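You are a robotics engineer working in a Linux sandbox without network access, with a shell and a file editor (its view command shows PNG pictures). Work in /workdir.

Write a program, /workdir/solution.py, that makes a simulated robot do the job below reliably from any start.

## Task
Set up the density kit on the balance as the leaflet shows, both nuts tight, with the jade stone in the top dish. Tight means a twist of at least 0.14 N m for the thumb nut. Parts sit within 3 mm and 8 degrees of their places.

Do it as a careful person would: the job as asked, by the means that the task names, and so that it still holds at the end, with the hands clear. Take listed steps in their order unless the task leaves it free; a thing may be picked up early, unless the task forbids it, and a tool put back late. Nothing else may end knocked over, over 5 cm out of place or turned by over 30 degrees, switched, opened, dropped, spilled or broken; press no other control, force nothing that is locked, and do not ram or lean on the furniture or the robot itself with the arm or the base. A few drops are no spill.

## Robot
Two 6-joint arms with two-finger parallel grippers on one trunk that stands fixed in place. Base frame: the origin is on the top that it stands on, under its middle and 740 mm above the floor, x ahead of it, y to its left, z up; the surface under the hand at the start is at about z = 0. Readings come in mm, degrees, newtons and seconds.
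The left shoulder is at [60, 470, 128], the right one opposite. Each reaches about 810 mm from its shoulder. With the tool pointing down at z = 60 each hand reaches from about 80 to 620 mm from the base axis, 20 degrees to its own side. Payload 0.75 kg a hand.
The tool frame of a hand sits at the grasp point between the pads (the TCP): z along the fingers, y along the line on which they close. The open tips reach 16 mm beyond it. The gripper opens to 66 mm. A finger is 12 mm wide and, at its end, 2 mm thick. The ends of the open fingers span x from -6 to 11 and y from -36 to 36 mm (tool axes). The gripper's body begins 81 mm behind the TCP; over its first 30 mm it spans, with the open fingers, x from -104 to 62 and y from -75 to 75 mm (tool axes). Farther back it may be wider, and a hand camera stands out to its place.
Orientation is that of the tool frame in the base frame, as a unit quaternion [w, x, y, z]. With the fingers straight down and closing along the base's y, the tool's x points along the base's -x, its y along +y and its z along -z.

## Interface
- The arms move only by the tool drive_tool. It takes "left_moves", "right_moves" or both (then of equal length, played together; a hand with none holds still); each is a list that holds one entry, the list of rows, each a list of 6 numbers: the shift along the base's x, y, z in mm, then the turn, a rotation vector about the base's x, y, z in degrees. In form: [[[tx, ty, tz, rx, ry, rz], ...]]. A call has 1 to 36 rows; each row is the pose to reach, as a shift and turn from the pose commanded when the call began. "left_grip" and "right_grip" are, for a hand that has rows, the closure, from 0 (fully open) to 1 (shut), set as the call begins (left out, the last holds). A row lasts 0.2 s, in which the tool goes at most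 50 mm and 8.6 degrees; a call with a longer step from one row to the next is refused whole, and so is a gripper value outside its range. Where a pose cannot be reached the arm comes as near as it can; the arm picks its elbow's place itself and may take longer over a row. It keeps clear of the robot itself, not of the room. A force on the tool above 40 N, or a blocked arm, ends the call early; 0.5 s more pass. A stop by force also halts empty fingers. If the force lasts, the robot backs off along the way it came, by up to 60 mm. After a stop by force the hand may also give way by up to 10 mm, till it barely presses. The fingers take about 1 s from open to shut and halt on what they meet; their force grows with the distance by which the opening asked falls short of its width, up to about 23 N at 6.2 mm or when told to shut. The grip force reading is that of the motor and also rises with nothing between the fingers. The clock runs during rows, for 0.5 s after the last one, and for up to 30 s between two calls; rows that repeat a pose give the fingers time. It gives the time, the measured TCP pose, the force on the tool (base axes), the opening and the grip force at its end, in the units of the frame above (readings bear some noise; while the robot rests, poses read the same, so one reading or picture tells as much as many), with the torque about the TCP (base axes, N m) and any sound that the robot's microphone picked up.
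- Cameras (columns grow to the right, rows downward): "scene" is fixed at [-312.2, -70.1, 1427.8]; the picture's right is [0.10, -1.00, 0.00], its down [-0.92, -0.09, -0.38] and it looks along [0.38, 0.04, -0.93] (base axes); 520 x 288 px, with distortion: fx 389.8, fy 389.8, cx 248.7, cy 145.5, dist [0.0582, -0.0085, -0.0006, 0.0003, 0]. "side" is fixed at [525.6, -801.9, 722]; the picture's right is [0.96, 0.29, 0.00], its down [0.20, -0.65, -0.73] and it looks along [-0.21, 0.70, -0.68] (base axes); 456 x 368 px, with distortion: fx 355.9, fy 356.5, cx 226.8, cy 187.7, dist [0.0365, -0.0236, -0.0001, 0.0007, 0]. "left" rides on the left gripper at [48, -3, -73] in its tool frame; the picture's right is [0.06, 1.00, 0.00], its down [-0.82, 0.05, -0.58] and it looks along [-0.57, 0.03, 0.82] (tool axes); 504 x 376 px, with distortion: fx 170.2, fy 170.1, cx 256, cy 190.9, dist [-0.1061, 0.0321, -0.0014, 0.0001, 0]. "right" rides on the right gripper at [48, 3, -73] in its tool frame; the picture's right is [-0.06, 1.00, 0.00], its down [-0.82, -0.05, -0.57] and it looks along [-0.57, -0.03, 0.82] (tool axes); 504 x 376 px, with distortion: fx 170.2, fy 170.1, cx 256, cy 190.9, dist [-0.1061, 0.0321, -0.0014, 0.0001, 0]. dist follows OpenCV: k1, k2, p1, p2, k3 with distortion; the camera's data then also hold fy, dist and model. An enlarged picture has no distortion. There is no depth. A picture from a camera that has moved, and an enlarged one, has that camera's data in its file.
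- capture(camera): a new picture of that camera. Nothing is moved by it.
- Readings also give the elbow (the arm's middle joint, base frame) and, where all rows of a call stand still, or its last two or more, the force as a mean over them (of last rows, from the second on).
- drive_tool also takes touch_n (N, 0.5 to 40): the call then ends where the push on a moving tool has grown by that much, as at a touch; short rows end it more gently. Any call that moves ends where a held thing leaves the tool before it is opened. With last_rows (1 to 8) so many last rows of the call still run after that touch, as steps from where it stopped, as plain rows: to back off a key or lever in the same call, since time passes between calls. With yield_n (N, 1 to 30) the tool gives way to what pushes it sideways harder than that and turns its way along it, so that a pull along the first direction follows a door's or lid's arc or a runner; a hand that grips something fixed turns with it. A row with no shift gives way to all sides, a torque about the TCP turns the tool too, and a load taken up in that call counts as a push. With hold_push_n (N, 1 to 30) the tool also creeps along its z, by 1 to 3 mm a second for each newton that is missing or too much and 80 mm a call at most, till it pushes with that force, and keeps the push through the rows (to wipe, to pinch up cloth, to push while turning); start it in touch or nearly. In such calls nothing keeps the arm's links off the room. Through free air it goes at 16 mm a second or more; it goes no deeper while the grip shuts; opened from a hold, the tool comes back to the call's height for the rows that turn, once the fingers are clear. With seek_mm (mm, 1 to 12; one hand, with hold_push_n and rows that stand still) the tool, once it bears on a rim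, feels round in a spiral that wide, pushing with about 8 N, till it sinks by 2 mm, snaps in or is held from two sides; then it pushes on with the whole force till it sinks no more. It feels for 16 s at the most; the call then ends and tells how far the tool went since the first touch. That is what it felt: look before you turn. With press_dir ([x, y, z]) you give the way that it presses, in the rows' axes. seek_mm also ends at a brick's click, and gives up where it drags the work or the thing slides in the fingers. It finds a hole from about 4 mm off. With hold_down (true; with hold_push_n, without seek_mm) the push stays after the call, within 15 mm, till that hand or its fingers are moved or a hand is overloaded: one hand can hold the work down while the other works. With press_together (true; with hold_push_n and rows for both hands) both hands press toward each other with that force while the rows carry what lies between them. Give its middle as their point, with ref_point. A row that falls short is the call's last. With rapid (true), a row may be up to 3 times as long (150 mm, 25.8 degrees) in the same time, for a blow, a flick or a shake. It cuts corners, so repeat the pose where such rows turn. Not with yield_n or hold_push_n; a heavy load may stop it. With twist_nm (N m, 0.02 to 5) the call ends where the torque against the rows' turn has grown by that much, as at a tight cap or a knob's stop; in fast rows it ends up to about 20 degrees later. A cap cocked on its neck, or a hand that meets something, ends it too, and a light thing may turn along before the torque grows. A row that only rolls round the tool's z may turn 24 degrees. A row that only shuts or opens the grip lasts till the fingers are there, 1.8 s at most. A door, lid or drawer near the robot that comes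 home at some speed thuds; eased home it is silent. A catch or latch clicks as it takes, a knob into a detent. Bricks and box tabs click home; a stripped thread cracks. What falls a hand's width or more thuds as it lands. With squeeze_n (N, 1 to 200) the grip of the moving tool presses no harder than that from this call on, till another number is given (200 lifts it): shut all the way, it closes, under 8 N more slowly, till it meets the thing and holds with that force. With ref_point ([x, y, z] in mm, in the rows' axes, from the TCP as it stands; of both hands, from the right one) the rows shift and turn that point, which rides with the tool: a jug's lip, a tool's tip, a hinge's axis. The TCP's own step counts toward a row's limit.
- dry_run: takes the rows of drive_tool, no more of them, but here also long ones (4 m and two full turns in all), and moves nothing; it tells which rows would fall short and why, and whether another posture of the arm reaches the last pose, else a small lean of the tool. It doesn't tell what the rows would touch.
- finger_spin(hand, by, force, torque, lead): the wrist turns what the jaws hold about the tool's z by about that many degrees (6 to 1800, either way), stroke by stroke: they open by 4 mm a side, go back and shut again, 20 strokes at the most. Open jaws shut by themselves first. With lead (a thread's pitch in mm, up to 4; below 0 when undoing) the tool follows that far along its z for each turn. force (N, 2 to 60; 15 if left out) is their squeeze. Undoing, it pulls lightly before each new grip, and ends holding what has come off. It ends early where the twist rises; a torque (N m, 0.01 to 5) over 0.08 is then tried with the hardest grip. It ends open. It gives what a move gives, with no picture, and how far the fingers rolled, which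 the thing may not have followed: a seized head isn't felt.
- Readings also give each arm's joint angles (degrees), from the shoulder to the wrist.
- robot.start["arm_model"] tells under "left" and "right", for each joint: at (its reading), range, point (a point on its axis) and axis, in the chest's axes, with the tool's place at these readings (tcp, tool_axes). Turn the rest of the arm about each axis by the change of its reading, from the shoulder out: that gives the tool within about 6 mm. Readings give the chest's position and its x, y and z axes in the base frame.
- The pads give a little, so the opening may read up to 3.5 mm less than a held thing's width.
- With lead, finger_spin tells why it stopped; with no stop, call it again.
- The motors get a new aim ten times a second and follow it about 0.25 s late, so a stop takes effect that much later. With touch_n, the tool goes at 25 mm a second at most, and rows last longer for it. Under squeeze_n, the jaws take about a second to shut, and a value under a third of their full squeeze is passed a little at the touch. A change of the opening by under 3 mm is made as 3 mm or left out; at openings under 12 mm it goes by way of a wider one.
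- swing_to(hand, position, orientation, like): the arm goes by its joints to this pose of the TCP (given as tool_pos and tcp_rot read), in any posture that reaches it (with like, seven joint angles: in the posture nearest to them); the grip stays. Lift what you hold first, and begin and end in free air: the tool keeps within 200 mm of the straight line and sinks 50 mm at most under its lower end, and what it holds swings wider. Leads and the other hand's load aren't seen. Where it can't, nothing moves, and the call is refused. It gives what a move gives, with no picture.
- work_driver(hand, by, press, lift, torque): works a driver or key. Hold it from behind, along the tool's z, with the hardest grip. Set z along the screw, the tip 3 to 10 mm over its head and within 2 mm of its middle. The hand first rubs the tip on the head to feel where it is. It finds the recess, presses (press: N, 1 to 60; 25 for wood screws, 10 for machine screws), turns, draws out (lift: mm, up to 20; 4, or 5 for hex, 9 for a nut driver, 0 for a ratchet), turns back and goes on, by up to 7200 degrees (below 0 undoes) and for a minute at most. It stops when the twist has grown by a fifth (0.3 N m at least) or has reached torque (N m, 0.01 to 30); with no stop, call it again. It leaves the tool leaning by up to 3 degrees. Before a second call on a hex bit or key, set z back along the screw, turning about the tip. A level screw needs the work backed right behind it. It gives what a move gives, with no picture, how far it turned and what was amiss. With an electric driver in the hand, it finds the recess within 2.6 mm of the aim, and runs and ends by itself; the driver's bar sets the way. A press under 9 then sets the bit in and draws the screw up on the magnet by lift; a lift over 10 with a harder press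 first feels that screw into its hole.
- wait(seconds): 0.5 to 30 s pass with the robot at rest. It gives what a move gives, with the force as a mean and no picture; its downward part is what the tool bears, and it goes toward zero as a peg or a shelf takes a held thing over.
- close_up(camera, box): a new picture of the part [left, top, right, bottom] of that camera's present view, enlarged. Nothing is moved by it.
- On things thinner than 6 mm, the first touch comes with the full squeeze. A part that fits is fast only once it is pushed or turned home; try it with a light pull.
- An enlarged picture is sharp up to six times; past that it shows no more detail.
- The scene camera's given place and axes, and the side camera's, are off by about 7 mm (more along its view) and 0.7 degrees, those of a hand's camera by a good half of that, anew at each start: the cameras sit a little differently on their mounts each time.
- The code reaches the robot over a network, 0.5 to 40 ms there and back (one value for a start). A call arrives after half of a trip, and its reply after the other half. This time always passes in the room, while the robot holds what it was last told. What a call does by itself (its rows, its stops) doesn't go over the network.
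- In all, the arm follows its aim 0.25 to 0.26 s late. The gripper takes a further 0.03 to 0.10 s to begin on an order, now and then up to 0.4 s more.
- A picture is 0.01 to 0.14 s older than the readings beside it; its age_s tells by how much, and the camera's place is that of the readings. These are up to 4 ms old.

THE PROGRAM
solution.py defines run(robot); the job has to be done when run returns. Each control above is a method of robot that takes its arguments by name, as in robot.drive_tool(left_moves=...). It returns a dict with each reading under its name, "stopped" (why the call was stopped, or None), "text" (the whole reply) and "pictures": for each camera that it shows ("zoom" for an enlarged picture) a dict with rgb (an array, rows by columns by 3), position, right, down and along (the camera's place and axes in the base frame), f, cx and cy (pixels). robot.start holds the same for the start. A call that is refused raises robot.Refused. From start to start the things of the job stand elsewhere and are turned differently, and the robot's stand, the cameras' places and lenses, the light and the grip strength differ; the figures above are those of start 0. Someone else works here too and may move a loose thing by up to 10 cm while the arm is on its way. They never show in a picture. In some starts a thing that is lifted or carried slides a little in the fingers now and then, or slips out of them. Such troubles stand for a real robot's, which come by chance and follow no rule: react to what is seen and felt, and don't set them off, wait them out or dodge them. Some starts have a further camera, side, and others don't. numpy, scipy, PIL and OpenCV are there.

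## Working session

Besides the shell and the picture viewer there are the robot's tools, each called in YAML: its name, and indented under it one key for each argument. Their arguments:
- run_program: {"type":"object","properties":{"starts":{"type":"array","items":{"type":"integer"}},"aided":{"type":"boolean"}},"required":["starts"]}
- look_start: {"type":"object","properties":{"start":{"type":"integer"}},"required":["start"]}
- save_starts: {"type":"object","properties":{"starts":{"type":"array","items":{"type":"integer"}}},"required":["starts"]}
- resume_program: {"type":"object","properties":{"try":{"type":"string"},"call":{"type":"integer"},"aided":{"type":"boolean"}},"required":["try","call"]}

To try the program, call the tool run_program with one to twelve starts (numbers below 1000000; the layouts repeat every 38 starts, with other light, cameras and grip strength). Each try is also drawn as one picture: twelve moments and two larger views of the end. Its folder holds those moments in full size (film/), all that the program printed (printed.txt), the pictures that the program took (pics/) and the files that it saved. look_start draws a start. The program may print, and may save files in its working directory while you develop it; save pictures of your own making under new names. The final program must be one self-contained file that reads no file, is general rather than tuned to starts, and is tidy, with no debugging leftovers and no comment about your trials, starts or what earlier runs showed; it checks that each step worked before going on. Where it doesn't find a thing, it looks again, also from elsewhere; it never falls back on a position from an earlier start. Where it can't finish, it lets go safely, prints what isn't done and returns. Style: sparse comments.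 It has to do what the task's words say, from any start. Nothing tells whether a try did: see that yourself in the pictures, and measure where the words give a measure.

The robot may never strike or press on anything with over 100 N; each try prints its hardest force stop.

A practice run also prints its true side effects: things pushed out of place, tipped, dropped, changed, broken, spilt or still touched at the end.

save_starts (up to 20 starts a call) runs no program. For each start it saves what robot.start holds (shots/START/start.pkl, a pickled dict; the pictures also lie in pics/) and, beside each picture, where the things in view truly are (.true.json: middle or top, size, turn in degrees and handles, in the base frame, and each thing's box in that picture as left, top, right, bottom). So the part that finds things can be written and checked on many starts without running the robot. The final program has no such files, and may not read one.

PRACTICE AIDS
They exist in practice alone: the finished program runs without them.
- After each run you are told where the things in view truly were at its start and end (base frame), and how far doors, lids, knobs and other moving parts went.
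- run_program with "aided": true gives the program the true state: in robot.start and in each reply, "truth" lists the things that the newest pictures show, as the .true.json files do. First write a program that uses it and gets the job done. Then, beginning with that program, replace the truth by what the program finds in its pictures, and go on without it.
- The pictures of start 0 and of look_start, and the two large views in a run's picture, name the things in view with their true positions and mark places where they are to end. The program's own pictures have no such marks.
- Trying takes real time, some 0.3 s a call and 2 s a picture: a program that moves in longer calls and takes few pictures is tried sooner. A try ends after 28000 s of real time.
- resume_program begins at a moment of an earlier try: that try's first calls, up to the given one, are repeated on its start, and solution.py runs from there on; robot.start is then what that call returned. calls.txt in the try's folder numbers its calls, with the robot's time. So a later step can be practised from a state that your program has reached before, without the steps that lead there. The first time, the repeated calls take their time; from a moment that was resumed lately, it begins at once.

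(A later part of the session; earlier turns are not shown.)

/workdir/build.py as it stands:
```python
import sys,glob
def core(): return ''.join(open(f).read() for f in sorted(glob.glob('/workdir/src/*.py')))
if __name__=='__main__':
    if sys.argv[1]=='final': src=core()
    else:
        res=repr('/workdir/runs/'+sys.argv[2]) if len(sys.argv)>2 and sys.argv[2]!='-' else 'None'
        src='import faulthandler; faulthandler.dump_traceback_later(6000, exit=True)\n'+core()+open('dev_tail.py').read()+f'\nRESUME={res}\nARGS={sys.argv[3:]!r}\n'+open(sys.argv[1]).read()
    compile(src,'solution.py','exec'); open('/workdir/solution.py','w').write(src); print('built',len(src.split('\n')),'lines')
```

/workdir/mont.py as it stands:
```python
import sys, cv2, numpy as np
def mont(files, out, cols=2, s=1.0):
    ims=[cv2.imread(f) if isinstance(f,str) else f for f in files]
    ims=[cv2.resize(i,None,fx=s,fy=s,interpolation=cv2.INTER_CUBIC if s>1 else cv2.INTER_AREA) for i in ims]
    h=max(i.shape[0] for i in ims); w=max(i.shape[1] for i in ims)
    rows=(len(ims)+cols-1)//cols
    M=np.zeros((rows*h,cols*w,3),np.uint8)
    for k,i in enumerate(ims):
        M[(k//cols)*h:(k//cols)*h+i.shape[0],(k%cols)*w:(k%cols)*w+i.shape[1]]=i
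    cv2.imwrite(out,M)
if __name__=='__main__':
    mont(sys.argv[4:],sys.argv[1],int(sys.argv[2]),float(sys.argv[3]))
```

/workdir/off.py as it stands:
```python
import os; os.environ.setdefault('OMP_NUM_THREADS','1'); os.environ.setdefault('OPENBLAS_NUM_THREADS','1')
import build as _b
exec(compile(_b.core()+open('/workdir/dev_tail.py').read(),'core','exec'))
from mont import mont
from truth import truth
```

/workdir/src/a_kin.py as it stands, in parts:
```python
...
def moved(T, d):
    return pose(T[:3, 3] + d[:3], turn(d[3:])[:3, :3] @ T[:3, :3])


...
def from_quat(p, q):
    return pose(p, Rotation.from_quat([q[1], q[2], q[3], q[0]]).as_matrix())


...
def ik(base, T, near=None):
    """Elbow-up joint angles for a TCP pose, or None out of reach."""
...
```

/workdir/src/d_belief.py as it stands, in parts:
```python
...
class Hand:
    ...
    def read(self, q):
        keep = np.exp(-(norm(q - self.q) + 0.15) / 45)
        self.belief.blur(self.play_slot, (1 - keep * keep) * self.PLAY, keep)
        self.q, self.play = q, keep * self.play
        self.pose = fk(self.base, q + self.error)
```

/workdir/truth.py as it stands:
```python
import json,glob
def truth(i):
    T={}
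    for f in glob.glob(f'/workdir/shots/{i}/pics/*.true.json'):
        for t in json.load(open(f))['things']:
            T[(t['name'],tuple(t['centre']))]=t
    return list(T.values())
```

```bash
cd /workdir; cat tmp/plan.txt; grep -v "  fit" runs/009_start14/log.txt | cut -c1-150
```

```text
2 40s  coll>r10(0.0) fram>l20(0.4) weig>r50(0.9)[7s] weig>r40(0.5)[13s] brid>l20(0.6)[6s] beak>r0(0.0) post!!!no grip brings the post to its place ther!!!no grip brings the thermometer to its place bar>r30(0.1) nut>r20(0.0) nut>r10(0.0) hang>l50(0.2) dish>r-20(0.2) jade>l30(0.1)
3 49s  coll>r10(0.0) fram>l30(0.0) weig>r40(0.5)[10s] weig>r-35(0.3)[11s] brid>l20(0.0)[7s] beak>PUT>r0(0.0) post>HOl>r20(0.0) ther!!!no grip brings the thermometer to its place bar>PUT>r20(0.1) nut>r10(0.0) nut>r20(0.0) hang>r50(0.4) dish>r20(0.0) jade>r30(0.0)
4 40s  coll>r0(0.0) fram>l20(0.0) weig>l40(0.4) weig>l50(0.6) brid>l10(0.0)[7s] beak>PUT>r0(0.1)[6s] post>PUT>HOl>r20(0.1) ther!!!no grip brings the thermometer to its place bar>PUT>r20(0.1) nut>r10(0.0) nut>r20(0.0) hang>l50(0.2) dish>r20(0.0) jade>l30(0.1)
5 55s  coll>r-10(0.0) fram>l20(0.0) weig>r50(0.6) weig>r40(0.5)[8s] brid>l10(0.0)[10s] beak>PUT>r0(0.0)[9s] post>PUT>HOl>r20(0.1)[10s] ther>r20(0.0) bar>PUT>r30(0.1) nut>r10(0.1) nut>r0(0.0) hang>r30(0.1) dish>r30(0.0)[7s] jade>r10(0.0)
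6 35s  coll>r20(0.0) fram>l10(0.1) weig>l40(0.5)[9s] weig>r40(0.5) brid>l10(0.1)[7s] beak>l0(0.4)[7s] post!!!no grip brings the post to its place ther>r20(0.0) bar>l20(0.0) nut!!!no grip brings the nut to its place nut>r-10(0.1) hang>r30(0.0) dish>r20(0.0) jade>l20(0.0)
7 29s  coll>r10(0.0) fram>l30(0.2) weig>PUT>l40(0.4)[10s] weig>r-35(0.4) brid>l20(0.2)[6s] beak>PUT>r-0(0.0) post>HOr>l30(0.2) ther!!!no grip brings the thermometer to its place bar>l40(0.4) nut>r20(0.0) nut>r10(0.0) hang>l50(0.1) dish>r20(0.0) jade>l40(0.1)
8 34s  coll>r10(0.0) fram>l40(0.1) weig>r40(0.5) weig>r50(0.7)[8s] brid>l30(0.0) beak>PUT>r0(0.0) post>PUT>HOr>l30(0.1) ther!!!no grip brings the thermometer to its place bar>PUT>r20(0.0) nut>r10(0.0) nut>r20(0.0) hang>r50(0.3) dish>r20(0.0) jade>l40(0.8)
9 31s  coll>l20(0.0) fram>l10(0.0) weig>l40(0.5)[7s] weig>r40(0.3) brid>l10(0.0) beak>l0(0.2) post>HOr>l10(0.0) ther>r40(0.0) bar>l10(0.0) nut>l10(0.0) nut>r30(0.0) hang>r50(0.1) dish>r40(0.0) jade>l20(0.0)
10 38s  coll>l20(0.0) fram>l20(0.0) weig>r40(0.6)[6s] weig>r40(0.6)[7s] brid>l10(0.0)[8s] beak>PUT>r0(0.0) post>PUT>HOr>l20(0.0) ther>r20(0.0) bar>PUT>r20(0.1) nut>r-10(0.0) nut>r20(0.0) hang>r20(0.0) dish>r20(0.0) jade>l30(0.0)
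11 25s  coll>r10(0.0) fram>l10(0.0) weig>r40(0.4)[7s] weig!!!no grip brings the weight to its place brid>l10(0.0) beak>l0(0.2) post>HOr>l20(0.0) ther>r40(0.2) bar>l20(0.4) nut>r20(0.0) nut>r30(0.1) hang>r40(0.1) dish>l40(0.0) jade>l20(0.0)
12 31s  coll>l40(0.3) fram>l20(0.1) weig>l40(0.4)[8s] weig>r40(0.5) brid>l10(0.1) beak>PUT>r0(0.3)[10s] post>HOr>l30(0.2) ther!!!no grip brings the thermometer to its place bar>l20(0.1) nut>l20(0.0) nut>r10(0.0) hang>l50(0.2) dish>r20(0.0) jade>l30(0.0)
13 27s  coll>l20(0.0) fram>l30(0.2) weig>PUT>l40(0.4)[6s] weig>r40(0.5) brid>r10(0.0)[6s] beak>PUT>r0(0.0) post>HOr>l40(0.4) ther!!!no grip brings the thermometer to its place bar>l30(0.2) nut>r20(0.0) nut>r10(0.0) hang>l50(0.1) dish>r20(0.0) jade>r40(0.3)
14 32s  coll>r10(0.0) fram>l20(0.1) weig>l40(0.4) weig>r40(0.6) brid>l20(0.1) beak>PUT>r0(0.0) post>HOr>l30(0.3) ther>r20(0.0) bar>l20(0.2) nut>r20(0.0) nut>r-20(0.1) hang>r30(0.0) dish>r20(0.0) jade>l30(0.0)
15 26s  coll>r10(0.0) fram>l30(0.6) weig>l40(0.3)[10s] weig>r40(0.4) brid>r10(0.0)[7s] beak!!!no grip brings the beaker to its place post>HOr>l40(0.5) ther!!!no grip brings the thermometer to its place bar>l40(0.3) nut>r30(0.1) nut>r10(0.1) hang>r50(0.3) dish>r30(0.0) jade>r40(0.0)
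16 34s  coll>r10(0.0) fram>l40(0.1) weig>r-35(0.2) weig>r-35(0.1)[6s] brid>r10(0.0)[7s] beak>PUT>r-0(0.0) post>HOr>l30(0.1) ther>r20(0.0) bar>PUT>r20(0.1) nut>r-0(0.0) nut>r-20(0.0) hang>r20(0.0) dish>r30(0.0) jade>r20(0.1)
17 36s  coll>r20(0.0) fram>l10(0.0) weig>l40(0.5) weig>r40(0.5)[7s] brid>l10(0.0) beak>PUT>l0(0.0) post>HOl>r30(0.2) ther>r20(0.0) bar>l10(0.0) nut>r30(0.0) nut>r10(0.0) hang>r30(0.0) dish>l20(0.0) jade>l10(0.0)
18 31s  coll>r10(0.0) fram>l30(0.6) weig>r50(0.6) weig>r40(0.6)[8s] brid!!!the left arm finds no clear way beak>PUT>r0(0.0) post>HOl>r10(0.0) ther!!!no grip brings the thermometer to its place bar>l30(0.1) nut>r-10(0.1) nut>r0(0.0) hang>l50(0.1) dish>r-20(0.1) jade>r40(0.1)
19 33s  coll>r10(0.0) fram>l30(0.7) weig>r50(1.1)[7s] weig>r40(0.6)[7s] brid>r10(0.0)[8s] beak>PUT>r0(0.0) post>PUT>HOl!!!the right arm finds no clear way ther!!!no grip brings the thermometer to its place bar>l40(0.1) nut>r10(0.1) nut>r0(0.0) hang>l50(0.1) dish>r10(0.0) jade>l40(0.1)
   4     8 post [0.43 0.15 0.48 0.21 0.67 0.21 0.34 0.2 ]
  16    40 learn_arm> offsets [ 0.71 -0.   -0.25 -1.27  1.12 -0.09] sd [0.22 0.27 0.43 0.21 0.26 0.36]
  29    78 learn_arm> offsets [-0.92  0.08 -0.31  1.38  1.4  -2.82] sd [0.19 0.35 0.52 0.19 0.32 0.46]
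  29    78 CHECKPOINT 0 call 29
  29    78 === STEP 0 collar
  29    78 pick right collar tilt 10 q [ 46.  -8. 144.  -5.  34.  20.]
  34    89 settle> True [-0.08 -0.08  2.81  0.11 -0.93  0.52]
  40    99 settle> True [-0.23 -0.88  0.68 -0.18 -0.05 -0.09]
  40    99 close_on [ 0.5  -0.61 -0.77  0.19  0.05  0.05]
  41   102 close_on> width 38.5
  43   109 insert right collar q [60. 23. 92. -1. 55.  4.]
  45   117 see_seat> (True, True) [ 1.55  0.92 40.82  0.43 -0.16 -0.36] sd [0.28 0.2  0.5 ] F [-4.3, -7.7, -1.0]
  46   118 see_seat> (True, True) [ 1.55  0.92 40.77  0.39 -0.11 -0.31] sd [0.2  0.12 0.37] F [-4.3, -7.7, -1.0]
  48   123 see_seat> (True, True) [ 1.34 -0.84 24.81 -0.04 -0.31  0.18] sd [0.22 0.21 0.39] F [-0.2, 1.8, 2.9]
  53   137 settle> True [ 0.13 -0.84 -1.02  0.33  0.32  0.75]
  56   144 see_seat> (True, False) [-0.92 -0.64 14.58 -0.    0.32  0.42] sd [0.59 0.39 0.73] F [1.3, 1.6, 3.3]
  57   147 settle> True [ 0.62  0.3  -0.08  0.29 -0.2   0.46]
  59   151 see_seat> (True, True) [-0.72 -0.08  9.52  0.04  0.11  0.42] sd [0.25 0.1  0.36] F [-1.2, -1.7, 4.1]
  61   156 see_seat> (True, True) [-0.79  0.19 12.49 -0.08  0.19  0.44] sd [0.23 0.09 0.33] F [0.9, 1.5, -4.8]
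  64   165 settle> True [-0.06  0.28 -0.64  0.18 -0.14 -0.02]
  66   171 lower> to 2.0 [-0.34 -0.3   2.95 -0.08 -0.47  0.13] sd [0.58 0.33 0.66] F [-0.5, 1.7, 2.2]
  67   175 lower> to -4.0 [ 1.21 -0.1   0.06  0.22 -0.65  0.05] sd [0.62 0.35 0.7 ] F [-3.5, -6.0, 3.5]
  68   178 lower> to -4.0 [ 1.27 -0.08 -0.05  0.13 -0.6  -0.06] sd [0.64 0.37 0.72] F [0.6, -0.7, 10.0]
  69   178 see_seat> (True, True) [ 1.17  0.14  0.1   0.12 -0.53 -0.03] sd [0.21 0.09 0.32] F [0.6, -0.7, 10.0]
  73   188 CHECKPOINT 1 call 73
  73   188 === STEP 1 frame
  73   189 pick left frame tilt 20 q [-42.  -3. 117.  11.  48. -32.]
  79   207 settle> True [-0.34  0.06  1.34 -0.02 -0.36 -0.24]
  86   221 settle> True [ 0.18  0.45 -0.51 -0.12 -0.07  0.18]
  86   221 close_on [ 0.14  0.5   0.49  0.03 -0.1  -0.2 ]
  87   223 close_on> width 9.0
  89   229 insert left frame q [-69.  31.  58.  19.  83. -67.]
  91   237 see_seat> (True, True) [ 0.23  0.22 34.13 -0.17  0.22  0.03] sd [0.29 0.35 0.79] F [-3.8, 11.1, -7.0]
  92   238 see_seat> (True, True) [ 0.27  0.26 33.98 -0.23  0.16  0.26] sd [0.19 0.23 0.6 ] F [-3.8, 11.1, -7.0]
  94   243 see_seat> (True, True) [-0.08 -1.16 14.92 -0.31 -0.07  0.22] sd [0.18 0.22 0.56] F [3.4, -10.9, -0.1]
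  96   249 settle> True [ 0.41 -0.09  0.97  0.22 -0.34 -0.11]
  98   257 lower> to 2.0 [-0.26  0.43  0.19 -0.09 -0.39 -0.26] sd [0.62 0.52 0.89] F [3.8, -12.7, 0.7]
  99   260 lower> to -4.0 [-0.25  0.05 -0.32 -0.22  0.07 -0.21] sd [0.72 0.59 0.97] F [4.3, -10.5, 2.6]
 100   261 see_seat> (True, True) [-0.26 -0.33 -0.39 -0.14  0.12  0.16] sd [0.18 0.22 0.53] F [4.3, -10.5, 2.6]
 104   270 CHECKPOINT 2 call 104
 104   270 === STEP 2 weight
 104   271 pick left weight tilt 40 q [-50.  26. 106. -41.  69. 130.]
 110   293 settle> True [ 0.64  1.6  -0.08  0.21  0.25  0.05]
 113   297 settle> True [ 0.5  -0.59  0.85 -0.09 -0.35  0.02]
 113   297 close_on [-0.42  0.69 -0.79 -0.18  0.29  0.12]
 114   299 close_on> width 22.8
 116   304 insert left weight q [-52.  18. 103. -41.  37.  68.]
 118   313 see_seat> (True, True) [-0.01 -2.61 36.79 -0.31 -0.39 -0.69] sd [0.45 0.17 0.32] F [1.5, 0.5, -4.0]
 119   314 see_seat> (True, True) [-0.1  -2.81 37.08 -0.37 -0.34 -0.73] sd [0.37 0.12 0.25] F [1.5, 0.5, -4.0]
 121   319 see_seat> (True, True) [-0.8  -1.54 11.99 -0.35 -0.41 -0.19] sd [0.36 0.11 0.21] F [0.0, -0.7, 1.9]
 122   322 settle> True [ 0.21  0.45  1.03 -0.74  0.19 -0.22]
 124   329 lower> to 2.0 [-0.58 -0.31  2.09 -0.27 -0.14 -0.15] sd [0.48 0.42 0.59] F [1.9, -0.9, 3.2]
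 125   332 lower> to -4.0 [-0.61 -0.01 -2.41  0.15 -0.24 -0.08] sd [0.52 0.5  0.7 ] F [1.1, 0.5, 3.7]
 126   334 lower> to -4.0 [-0.77  0.01 -2.62 -0.06 -0.08  0.01] sd [0.54 0.53 0.73] F [-3.7, 6.8, 1.4]
 127   335 see_seat> (False, True) [-0.87 -0.13 -2.84 -0.09 -0.05  0.  ] sd [0.45 0.18 0.3 ] F [-3.7, 6.8, 1.4]
 131   343 CHECKPOINT 3 call 131
 131   343 === STEP 3 weight
 131   344 pick right weight tilt 40 q [  36.   56.   48.   39.   87. -108.]
 138   363 settle> True [-1.64 -0.6  -0.36  0.04  0.83 -0.03]
 144   375 settle> True [ 0.57 -0.22  0.77  0.22  0.08  0.14]
 144   375 close_on [-0.02 -0.21 -0.97 -0.01 -0.2  -0.18]
 145   377 close_on> width 22.2
 147   383 insert right weight q [ 42.   3. 125.  51.  34. -84.]
 149   411 see_seat> (True, True) [-2.2   2.74 30.5   0.64 -0.18  0.77] sd [0.44 0.16 0.31] F [1.3, -0.1, 3.1]
 150   412 see_seat> (True, True) [-2.27  2.8  30.48  0.6  -0.21  0.73] sd [0.39 0.15 0.28] F [1.3, -0.1, 3.1]
 152   418 see_seat> (True, True) [-0.5   0.52 15.08  0.07 -0.34  0.22] sd [0.38 0.17 0.29] F [1.7, 0.3, 2.1]
 153   422 settle> True [ 0.55  0.17  1.69  0.48 -0.32  0.26]
 155   432 lower> to 2.0 [ 0.11  0.15  2.11  0.15 -0.14  0.13] sd [0.51 0.53 0.63] F [1.7, -0.2, 2.6]
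 156   438 lower> to -4.0 [-0.53 -0.03 -3.21 -0.01 -0.27 -0.2 ] sd [0.57 0.63 0.73] F [2.7, -0.5, 4.2]
 157   441 lower> to -4.0 [-0.58 -0.02 -3.33 -0.43 -0.18  0.25] sd [0.58 0.65 0.74] F [-2.8, -7.6, 3.4]
 158   442 see_seat> (True, True) [-0.11 -0.01 -1.75 -0.53  3.59  0.41] sd [0.47 0.12 0.21] F [-2.8, -7.6, 3.4]
 162   454 CHECKPOINT 4 call 162
 162   454 === STEP 4 bridge
 162   454 pick left bridge tilt 20 q [-33.  26.  92. -21.  53.  68.]
 169   475 settle> True [ 0.81  0.37  0.03 -0.38 -0.12 -0.  ]
 172   480 settle> True [-0.88  0.72 -0.51  0.14  0.38  0.07]
 172   480 close_on [ 0.83 -0.8   0.24  0.33  0.14 -0.19]
 173   483 close_on> width 39.2
 175   489 insert left bridge q [-76.  40.  60.  20.  75. -77.]
 177   518 see_seat> (True, True) [ 3.11 -3.79 27.7   0.27 -0.67  0.12] sd [0.21 0.39 0.43] F [2.4, -11.9, -1.7]
 178   519 see_seat> (True, True) [ 3.06 -4.44 28.    0.37 -0.73  0.15] sd [0.15 0.28 0.3 ] F [2.4, -11.9, -1.7]
 180   524 see_seat> (True, True) [ 1.48 -0.61  8.92  0.53 -0.58  0.3 ] sd [0.24 0.3  0.4 ] F [-0.7, -1.3, 1.7]
 182   529 settle> True [ 0.42 -0.12 -0.09 -0.24 -0.76  0.14]
 184   534 see_seat> (True, False) [ 0.74  0.14  3.5   0.79 -0.1   0.31] sd [0.44 0.39 0.61] F [-1.8, 5.0, 2.0]
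 186   539 see_seat> (True, True) [ 0.19 -1.42  6.48  0.09  0.16  0.28] sd [0.45 0.32 0.53] F [0.5, -0.1, -6.0]
 187   542 settle> True [-0.06 -0.28  0.78  0.31 -0.69 -0.03]
 189   547 see_seat> (True, True) [ 1.38 -0.4   3.48  0.11  0.56 -0.  ] sd [0.32 0.32 0.5 ] F [0.3, -0.1, 4.7]
 191   554 see_seat> (True, True) [ 0.52 -1.19  5.96 -0.45 -0.03  0.11] sd [0.41 0.32 0.52] F [2.9, -13.4, -2.0]
 199   577 settle> False [-0.05 -1.59  1.19 -0.25 -1.82  0.  ]
 201   582 see_seat> (True, True) [ 3.29 -0.27  6.42  1.52 -0.19 -0.02] sd [0.33 0.36 0.54] F [0.1, -0.1, 4.3]
 203   588 see_seat> (True, True) [ 1.26 -1.05 10.91 -0.11 -0.32 -0.09] sd [0.19 0.32 0.41] F [0.1, -0.2, -6.0]
 211   612 settle> False [-0.33 -1.58 -0.22  0.35 -2.16 -0.02]
 213   618 see_seat> (True, True) [ 3.2  -0.38  6.41  0.98  0.26 -0.44] sd [0.29 0.34 0.47] F [-0.1, -0.7, 4.2]
 215   624 see_seat> (True, True) [ 0.32 -1.32  8.87 -0.41  0.07 -0.27] sd [0.31 0.33 0.45] F [2.4, -12.2, -1.8]
 223   649 settle> False [-0.66 -1.26  0.82 -0.51 -0.79 -0.12]
 225   654 see_seat> (True, True) [ 1.13 -0.65  2.73  0.1  -0.16 -0.27] sd [0.4  0.37 0.54] F [-2.1, 5.9, 2.9]
 227   659 see_seat> (True, True) [ 1.49 -0.62  8.33 -0.25  0.03 -0.18] sd [0.21 0.33 0.4 ] F [0.1, -0.5, -5.4]
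 235   682 settle> False [-0.71 -0.09 -1.6   0.14 -0.23 -0.01]
 237   691 lower> to -4.0 [ 1.12 -0.77 -0.17  0.15 -0.29 -0.09] sd [0.65 0.51 0.85] F [0.6, -9.4, 0.6]
 238   695 lower> to -4.0 [ 1.1  -0.65 -0.2   0.27 -0.4  -0.1 ] sd [0.67 0.53 0.87] F [-3.0, 3.6, 6.1]
 239   696 see_seat> (True, True) [ 1.04 -0.94 -0.59 -0.06 -0.36 -0.14] sd [0.4  0.38 0.61] F [-3.0, 3.6, 6.1]
 243   706 CHECKPOINT 5 call 243
 243   706 === STEP 5 beaker
 243   707 pick left beaker tilt 20 q [-72. -18. 146. -20.  37.  50.]
 248   723 settle> True [-0.6   0.87  0.25 -0.02  0.07 -0.97]
 251   729 settle> True [ 0.07  0.05  0.85 -0.06  0.3  -0.04]
 251   729 close_on [-0.19  0.11 -0.83  0.27 -0.15 -0.05]
 252   732 close_on> width 50.8
 254   738 put_down [  90. -120.    0.]
 257   767 settle> True [-0.73 -0.62  0.96 -0.22 -0.03  0.18]
 258   770 lower> to -2.5 [ 1.1  -0.03 -0.24  0.07 -0.04  0.18] sd [1.32 1.27 1.66] F [0.2, 2.2, 6.3]
 261   776 pick right beaker tilt 0 q [ 85.   8. 114.  -0.  58.  -2.]
 267   801 settle> True [ 1.98  0.07  0.08  0.54 -0.08 -0.34]
 270   807 settle> True [ 0.57 -0.91  0.83  0.13 -0.1  -0.24]
 270   807 close_on [ 0.91 -0.61 -0.84  0.09 -0.13  0.24]
 271   810 close_on> width 50.0
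 273   817 insert right beaker q [ 60.  25.  73.  -0.  81. -71.]
 275   830 see_seat> (True, True) [-0.53 -1.24 28.68  0.25 -0.51  0.05] sd [0.2  0.18 0.43] F [5.2, 10.8, 1.1]
 276   832 see_seat> (True, True) [-0.49 -1.22 28.71  0.02 -0.6   0.03] sd [0.14 0.12 0.35] F [5.2, 10.8, 1.1]
 278   837 see_seat> (True, True) [ 0.04  0.69  7.05  0.34 -0.21  0.14] sd [0.14 0.09 0.37] F [1.3, 2.2, 4.1]
 281   848 settle> True [-0.27 -0.67 -1.35  0.18  0.66 -0.12]
 283   857 lower> to -4.0 [ 0.15 -1.09  0.9  -0.25 -0.22 -0.27] sd [0.45 0.57 0.71] F [5.1, 7.8, 4.2]
 284   858 see_seat> (True, True) [-0.   -1.07  0.76 -0.32 -0.1  -0.2 ] sd [0.16 0.09 0.36] F [5.1, 7.8, 4.2]
 288   869 CHECKPOINT 6 call 288
 288   869 END clock 412.0 cpu 37
```

View /workdir/runs/009_start14/film.png

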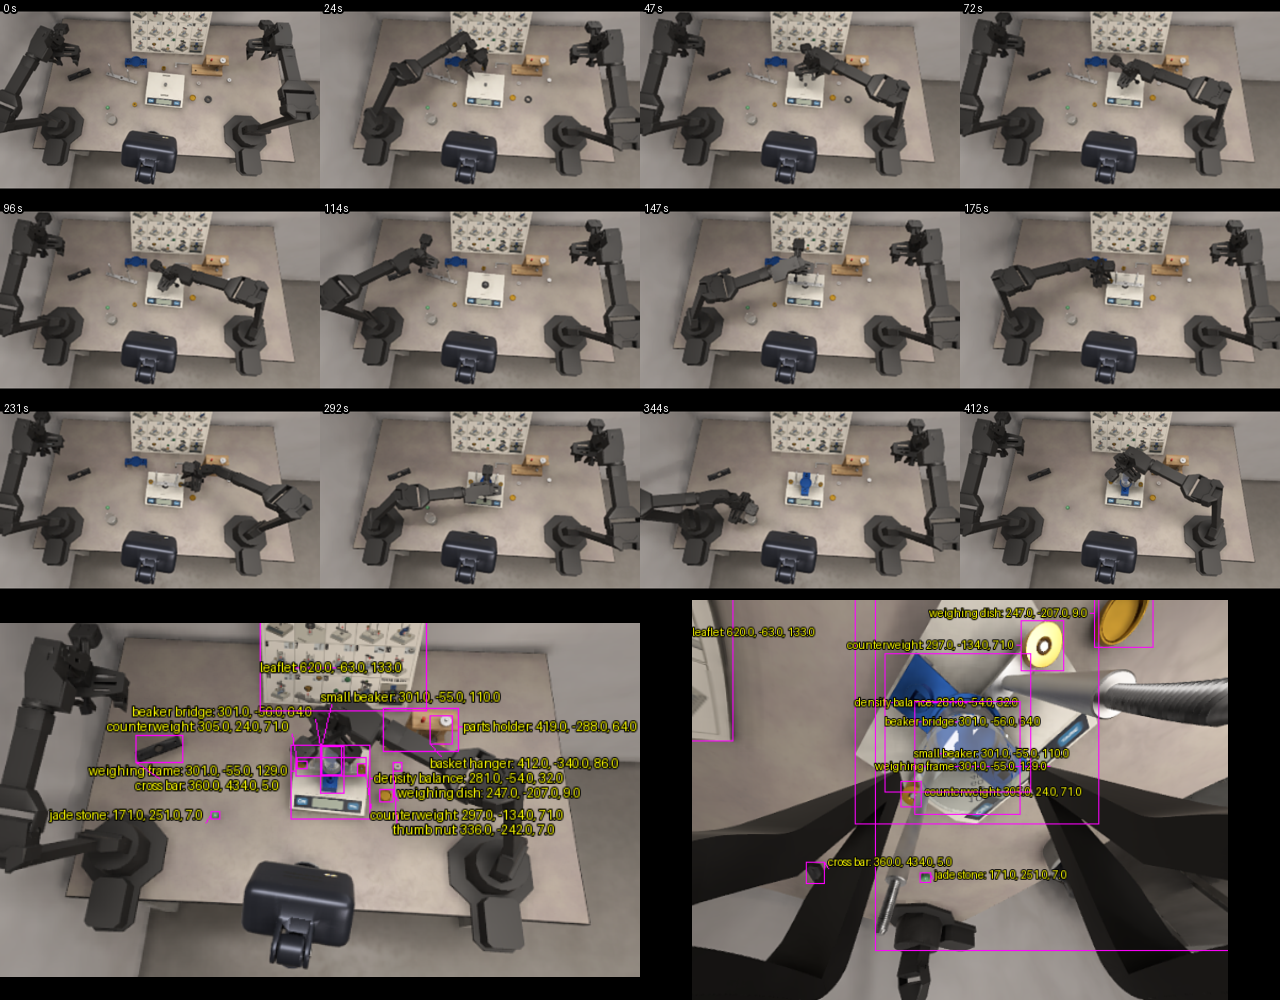

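```bash
cd /workdir; cat > v.py <<'E'
import sys,glob
from mont import mont
run=sys.argv[1]; fs=sorted(glob.glob(f'runs/{run}/v/*.jpg')); sel=[]
for a in sys.argv[2].split(','):
    lo,hi=(a.split('-')*2)[:2]; sel+=[f for f in fs if int(lo)<=int(f[-8:-4])<=int(hi)]
mont(sel,'tmp/a.png',int(sys.argv[3]) if len(sys.argv)>3 else 4,float(sys.argv[4]) if len(sys.argv)>4 else .62)
E
python3 v.py 009_start14 32-69,77-100,116-127 5 0.52; tail -22 runs/009_start9/log.txt | head -8
```

```text
 133   354     fit frame 0.72 n417 odd 0.3 [-0.22  0.17 -0.02  0.15 -0.02 -0.04]
 133   354 CHECKPOINT 2 call 133
 133   354 === STEP 2 weight
 133   355 pick left weight tilt 40 q [-79.  54.  53.  42.  67. -88.]
 136   364     fit weight 0.41 n256 odd 0.4 [ 1.31 -1.04  0.58  0.06 -0.13 -0.04]
 136   364 Traceback (most recent call last):
  File "solution.py", line 1774, in run
    job.mount(STEPS[k]); checkpoint(job, str(k + 1), k + 1)
```

View /workdir/tmp/a.png

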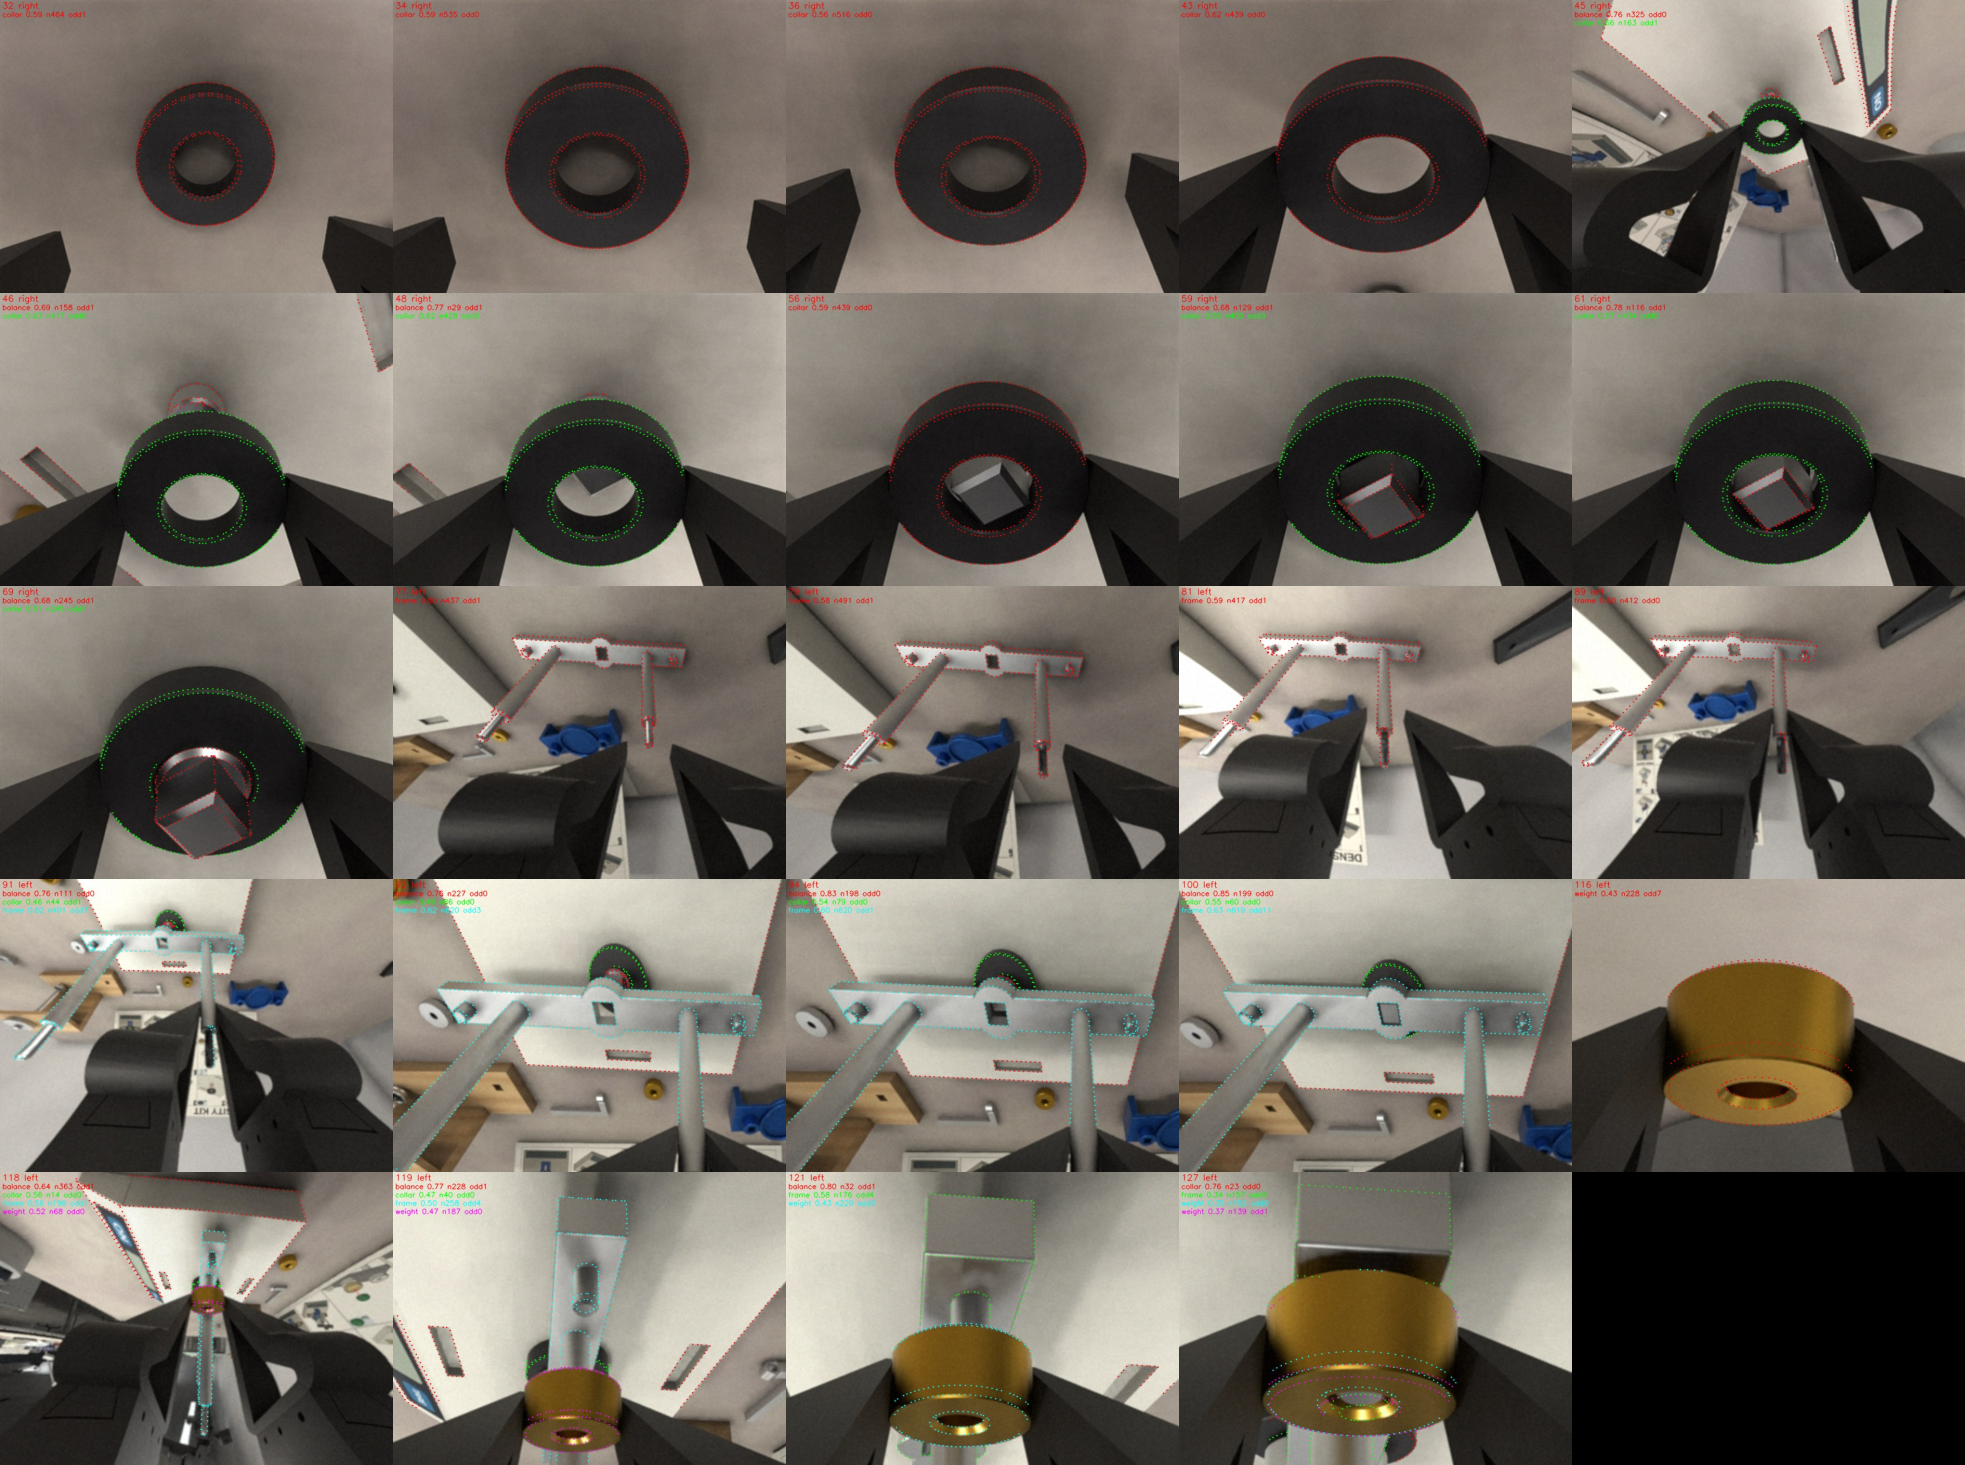

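```bash
cd /workdir; cat > calls.py <<'E'
exec(open('off.py').read())
run,side,lo,hi=sys.argv[1],sys.argv[2],int(sys.argv[3]),int(sys.argv[4])
L=pickle.load(open(f'runs/{run}/calls.pkl','rb')); S=pickle.load(open(f'runs/{run}/start.pkl','rb'))
base=np.array([60,470 if side=='left' else -470,128.]); rd=lambda r:from_quat(r[side+'_tool_pos'],r[side+'_tcp_rot'])
aim=rd(S); q=ik(base,aim); qa=q
for n,name,k,r in L:
    if side+'_tool_pos' not in r: continue
    if side+'_moves' in k: aim=moved(aim,np.array(k[side+'_moves'][0][-1]))
    if r.get('stopped'): aim=rd(r)
    q2=ik(base,rd(r)); qa2=ik(base,aim)
    if lo<=n<=hi: print(n,name[:5],len(k.get(side+'_moves',[[]])[0]),'daim',qa2-qa,'dq',q2-q,'lag',qa2-q2)
    q,qa=q2,qa2
E
python3 calls.py 009_start14 left 176 215; python3 v.py 009_start14 177-243,275-288 5 0.52
```

```text
176 drive 31 daim [ -43.32   16.09  -31.17   38.3    18.62 -140.78] dq [ -43.88   16.22  -31.43   39.55   18.2  -142.2 ] lag [ 0.25 -2.65 -0.48 -0.27  0.01  0.02]
179 drive 7 daim [ 0.64  3.41  2.04  0.09 -2.52 -0.41] dq [ 0.41  0.65  2.44  0.39 -2.92 -0.9 ] lag [ 0.48  0.11 -0.88 -0.56  0.41  0.5 ]
181 drive 4 daim [-0.34 -1.44  0.41  0.73 -0.15 -0.58] dq [ 0.02  0.07 -0.08  0.18  0.29 -0.43] lag [ 0.12 -1.4  -0.4  -0.02 -0.03  0.35]
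182 drive 4 daim [-0.01  1.49 -0.38 -0.15  0.17  0.56] dq [-0.01  0.07  0.22  0.15 -0.31  0.55] lag [ 0.11  0.02 -0.99 -0.32  0.44  0.36]
183 drive 5 daim [-0.03  0.65  0.3   0.17 -0.4  -0.31] dq [-0.12  0.35  0.15  0.21 -0.31 -0.43] lag [ 0.2   0.32 -0.84 -0.35  0.36  0.48]
185 drive 4 daim [ 0.42 -3.23 -0.97 -0.83  0.92  0.89] dq [ 0.01 -0.05 -0.7  -0.4   0.98  0.43] lag [ 0.61 -2.86 -1.12 -0.77  0.3   0.94]
187 drive 4 daim [-0.53  1.52  0.43  1.1  -0.25 -0.43] dq [-0.12  0.07 -0.24  0.59  0.14  0.17] lag [ 0.2  -1.4  -0.45 -0.27 -0.09  0.34]
188 drive 5 daim [-0.13  2.13 -0.18  0.01  0.07 -0.26] dq [-0.13  0.48  0.09  0.36 -0.3  -0.37] lag [ 0.19  0.25 -0.72 -0.62  0.28  0.45]
190 drive 4 daim [ 0.27 -3.93  1.24 -0.02 -0.84 -0.16] dq [ 0.13 -0.82  0.88 -0.35 -0.57 -0.15] lag [ 0.33 -2.87 -0.35 -0.29  0.01  0.45]
192 drive 4 daim [-0.27  1.51 -0.28  0.47 -0.01 -0.37] dq [-0.16 -0.06  0.19  0.5  -0.23 -0.46] lag [ 0.22 -1.3  -0.82 -0.32  0.23  0.54]
193 drive 4 daim [-0.17 -0.07  0.23  0.35 -0.27 -0.55] dq [-0.12 -0.16  0.42  0.2  -0.65 -0.46] lag [ 0.17 -1.21 -1.01 -0.17  0.6   0.45]
194 drive 4 daim [-0.13 -1.75  1.22  0.4  -0.67 -0.22] dq [-0.2  -0.12  0.64  0.75 -0.1  -0.26] lag [ 0.24 -2.84 -0.43 -0.51  0.02  0.5 ]
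195 drive 4 daim [-0.21 -0.12 -0.29  0.38 -0.12 -0.06] dq [-0.07 -0.36  0.01 -0.01 -0.36  0.05] lag [ 0.11 -2.6  -0.73 -0.12  0.26  0.38]
196 drive 4 daim [-0.07  1.22  0.77  0.31 -0.37 -0.5 ] dq [-0.05 -0.12  1.01  0.38 -0.63 -0.34] lag [ 0.09 -1.25 -0.97 -0.19  0.52  0.22]
197 drive 4 daim [-0.05 -1.57 -0.16  0.22 -0.64 -0.35] dq [-0.07  0.11 -0.6   0.49 -0.01 -0.32] lag [ 0.1  -2.93 -0.53 -0.46 -0.1   0.2 ]
198 drive 4 daim [-0.07 -0.12  0.54  0.06 -0.02  0.01] dq [-0.18 -0.2   0.46  0.13 -0.42 -0.24] lag [ 0.21 -2.85 -0.45 -0.54  0.3   0.44]
199 drive 5 daim [-0.18  3.44 -1.96  0.16  1.68  0.39] dq [ 0.    0.65 -1.25 -0.04  1.56  0.47] lag [ 0.03 -0.06 -1.16 -0.34  0.43  0.36]
200 drive 5 daim [ 0.    0.77  0.36 -0.02 -0.31 -0.18] dq [-0.05  0.32 -0.15  0.14 -0.15 -0.15] lag [ 0.08  0.39 -0.65 -0.5   0.26  0.33]
202 drive 5 daim [ 0.88 -3.54 -0.83 -1.6   0.94  1.38] dq [ 0.56 -0.58 -0.31 -1.48  0.78  1.25] lag [ 0.39 -2.58 -1.18 -0.62  0.42  0.45]
204 drive 4 daim [-0.36  2.88  0.37  0.78 -0.29 -0.63] dq [-0.17  0.53 -0.11  0.47 -0.02 -0.48] lag [ 0.2  -0.22 -0.7  -0.31  0.14  0.3 ]
205 drive 4 daim [-0.17 -1.27  0.5   0.4  -0.07 -0.05] dq [-0.12  0.05  0.21  0.21 -0.04  0.  ] lag [ 0.15 -1.55 -0.41 -0.12  0.11  0.25]
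206 drive 4 daim [-0.12  0.06 -0.32  0.38 -0.07 -0.51] dq [-0.12 -0.05  0.    0.73  0.01 -0.39] lag [ 0.15 -1.43 -0.74 -0.47  0.03  0.13]
207 drive 4 daim [-0.12 -0.05  0.51  0.04 -0.02  0.05] dq [-0.07  0.06 -0.14 -0.01  0.07  0.08] lag [ 0.1  -1.54 -0.1  -0.41 -0.06  0.11]
208 drive 4 daim [-0.07  0.07  0.17  0.33  0.05 -0.21] dq [-0.09 -0.07  0.53  0.22 -0.12 -0.51] lag [ 0.12 -1.4  -0.45 -0.31  0.12  0.4 ]
209 drive 4 daim [-0.1  -0.07 -0.25  0.26 -0.14  0.31] dq [-0.11 -0.02 -0.04  0.14  0.12  0.25] lag [ 0.14 -1.45 -0.66 -0.19 -0.14  0.46]
210 drive 4 daim [-0.11 -0.02 -0.48  0.3   0.11 -0.42] dq [-0.14 -0.03 -0.1   0.2  -0.05 -0.29] lag [ 0.17 -1.43 -1.03 -0.09  0.02  0.32]
211 drive 4 daim [-0.14  1.48  0.34  0.43 -0.05 -0.34] dq [-0.09  0.24  0.01  0.64 -0.27 -0.36] lag [ 0.12 -0.19 -0.7  -0.3   0.23  0.34]
212 drive 5 daim [-0.09  0.7   0.03 -0.05 -0.28  0.01] dq [-0.04  0.    0.17  0.23 -0.47  0.11] lag [ 0.07  0.51 -0.85 -0.59  0.42  0.23]
214 drive 4 daim [ 0.7  -3.99  0.88 -0.96 -0.09  0.58] dq [ 0.42 -0.75  0.44 -1.06  0.18  0.55] lag [ 0.34 -2.73 -0.4  -0.49  0.15  0.26]
```

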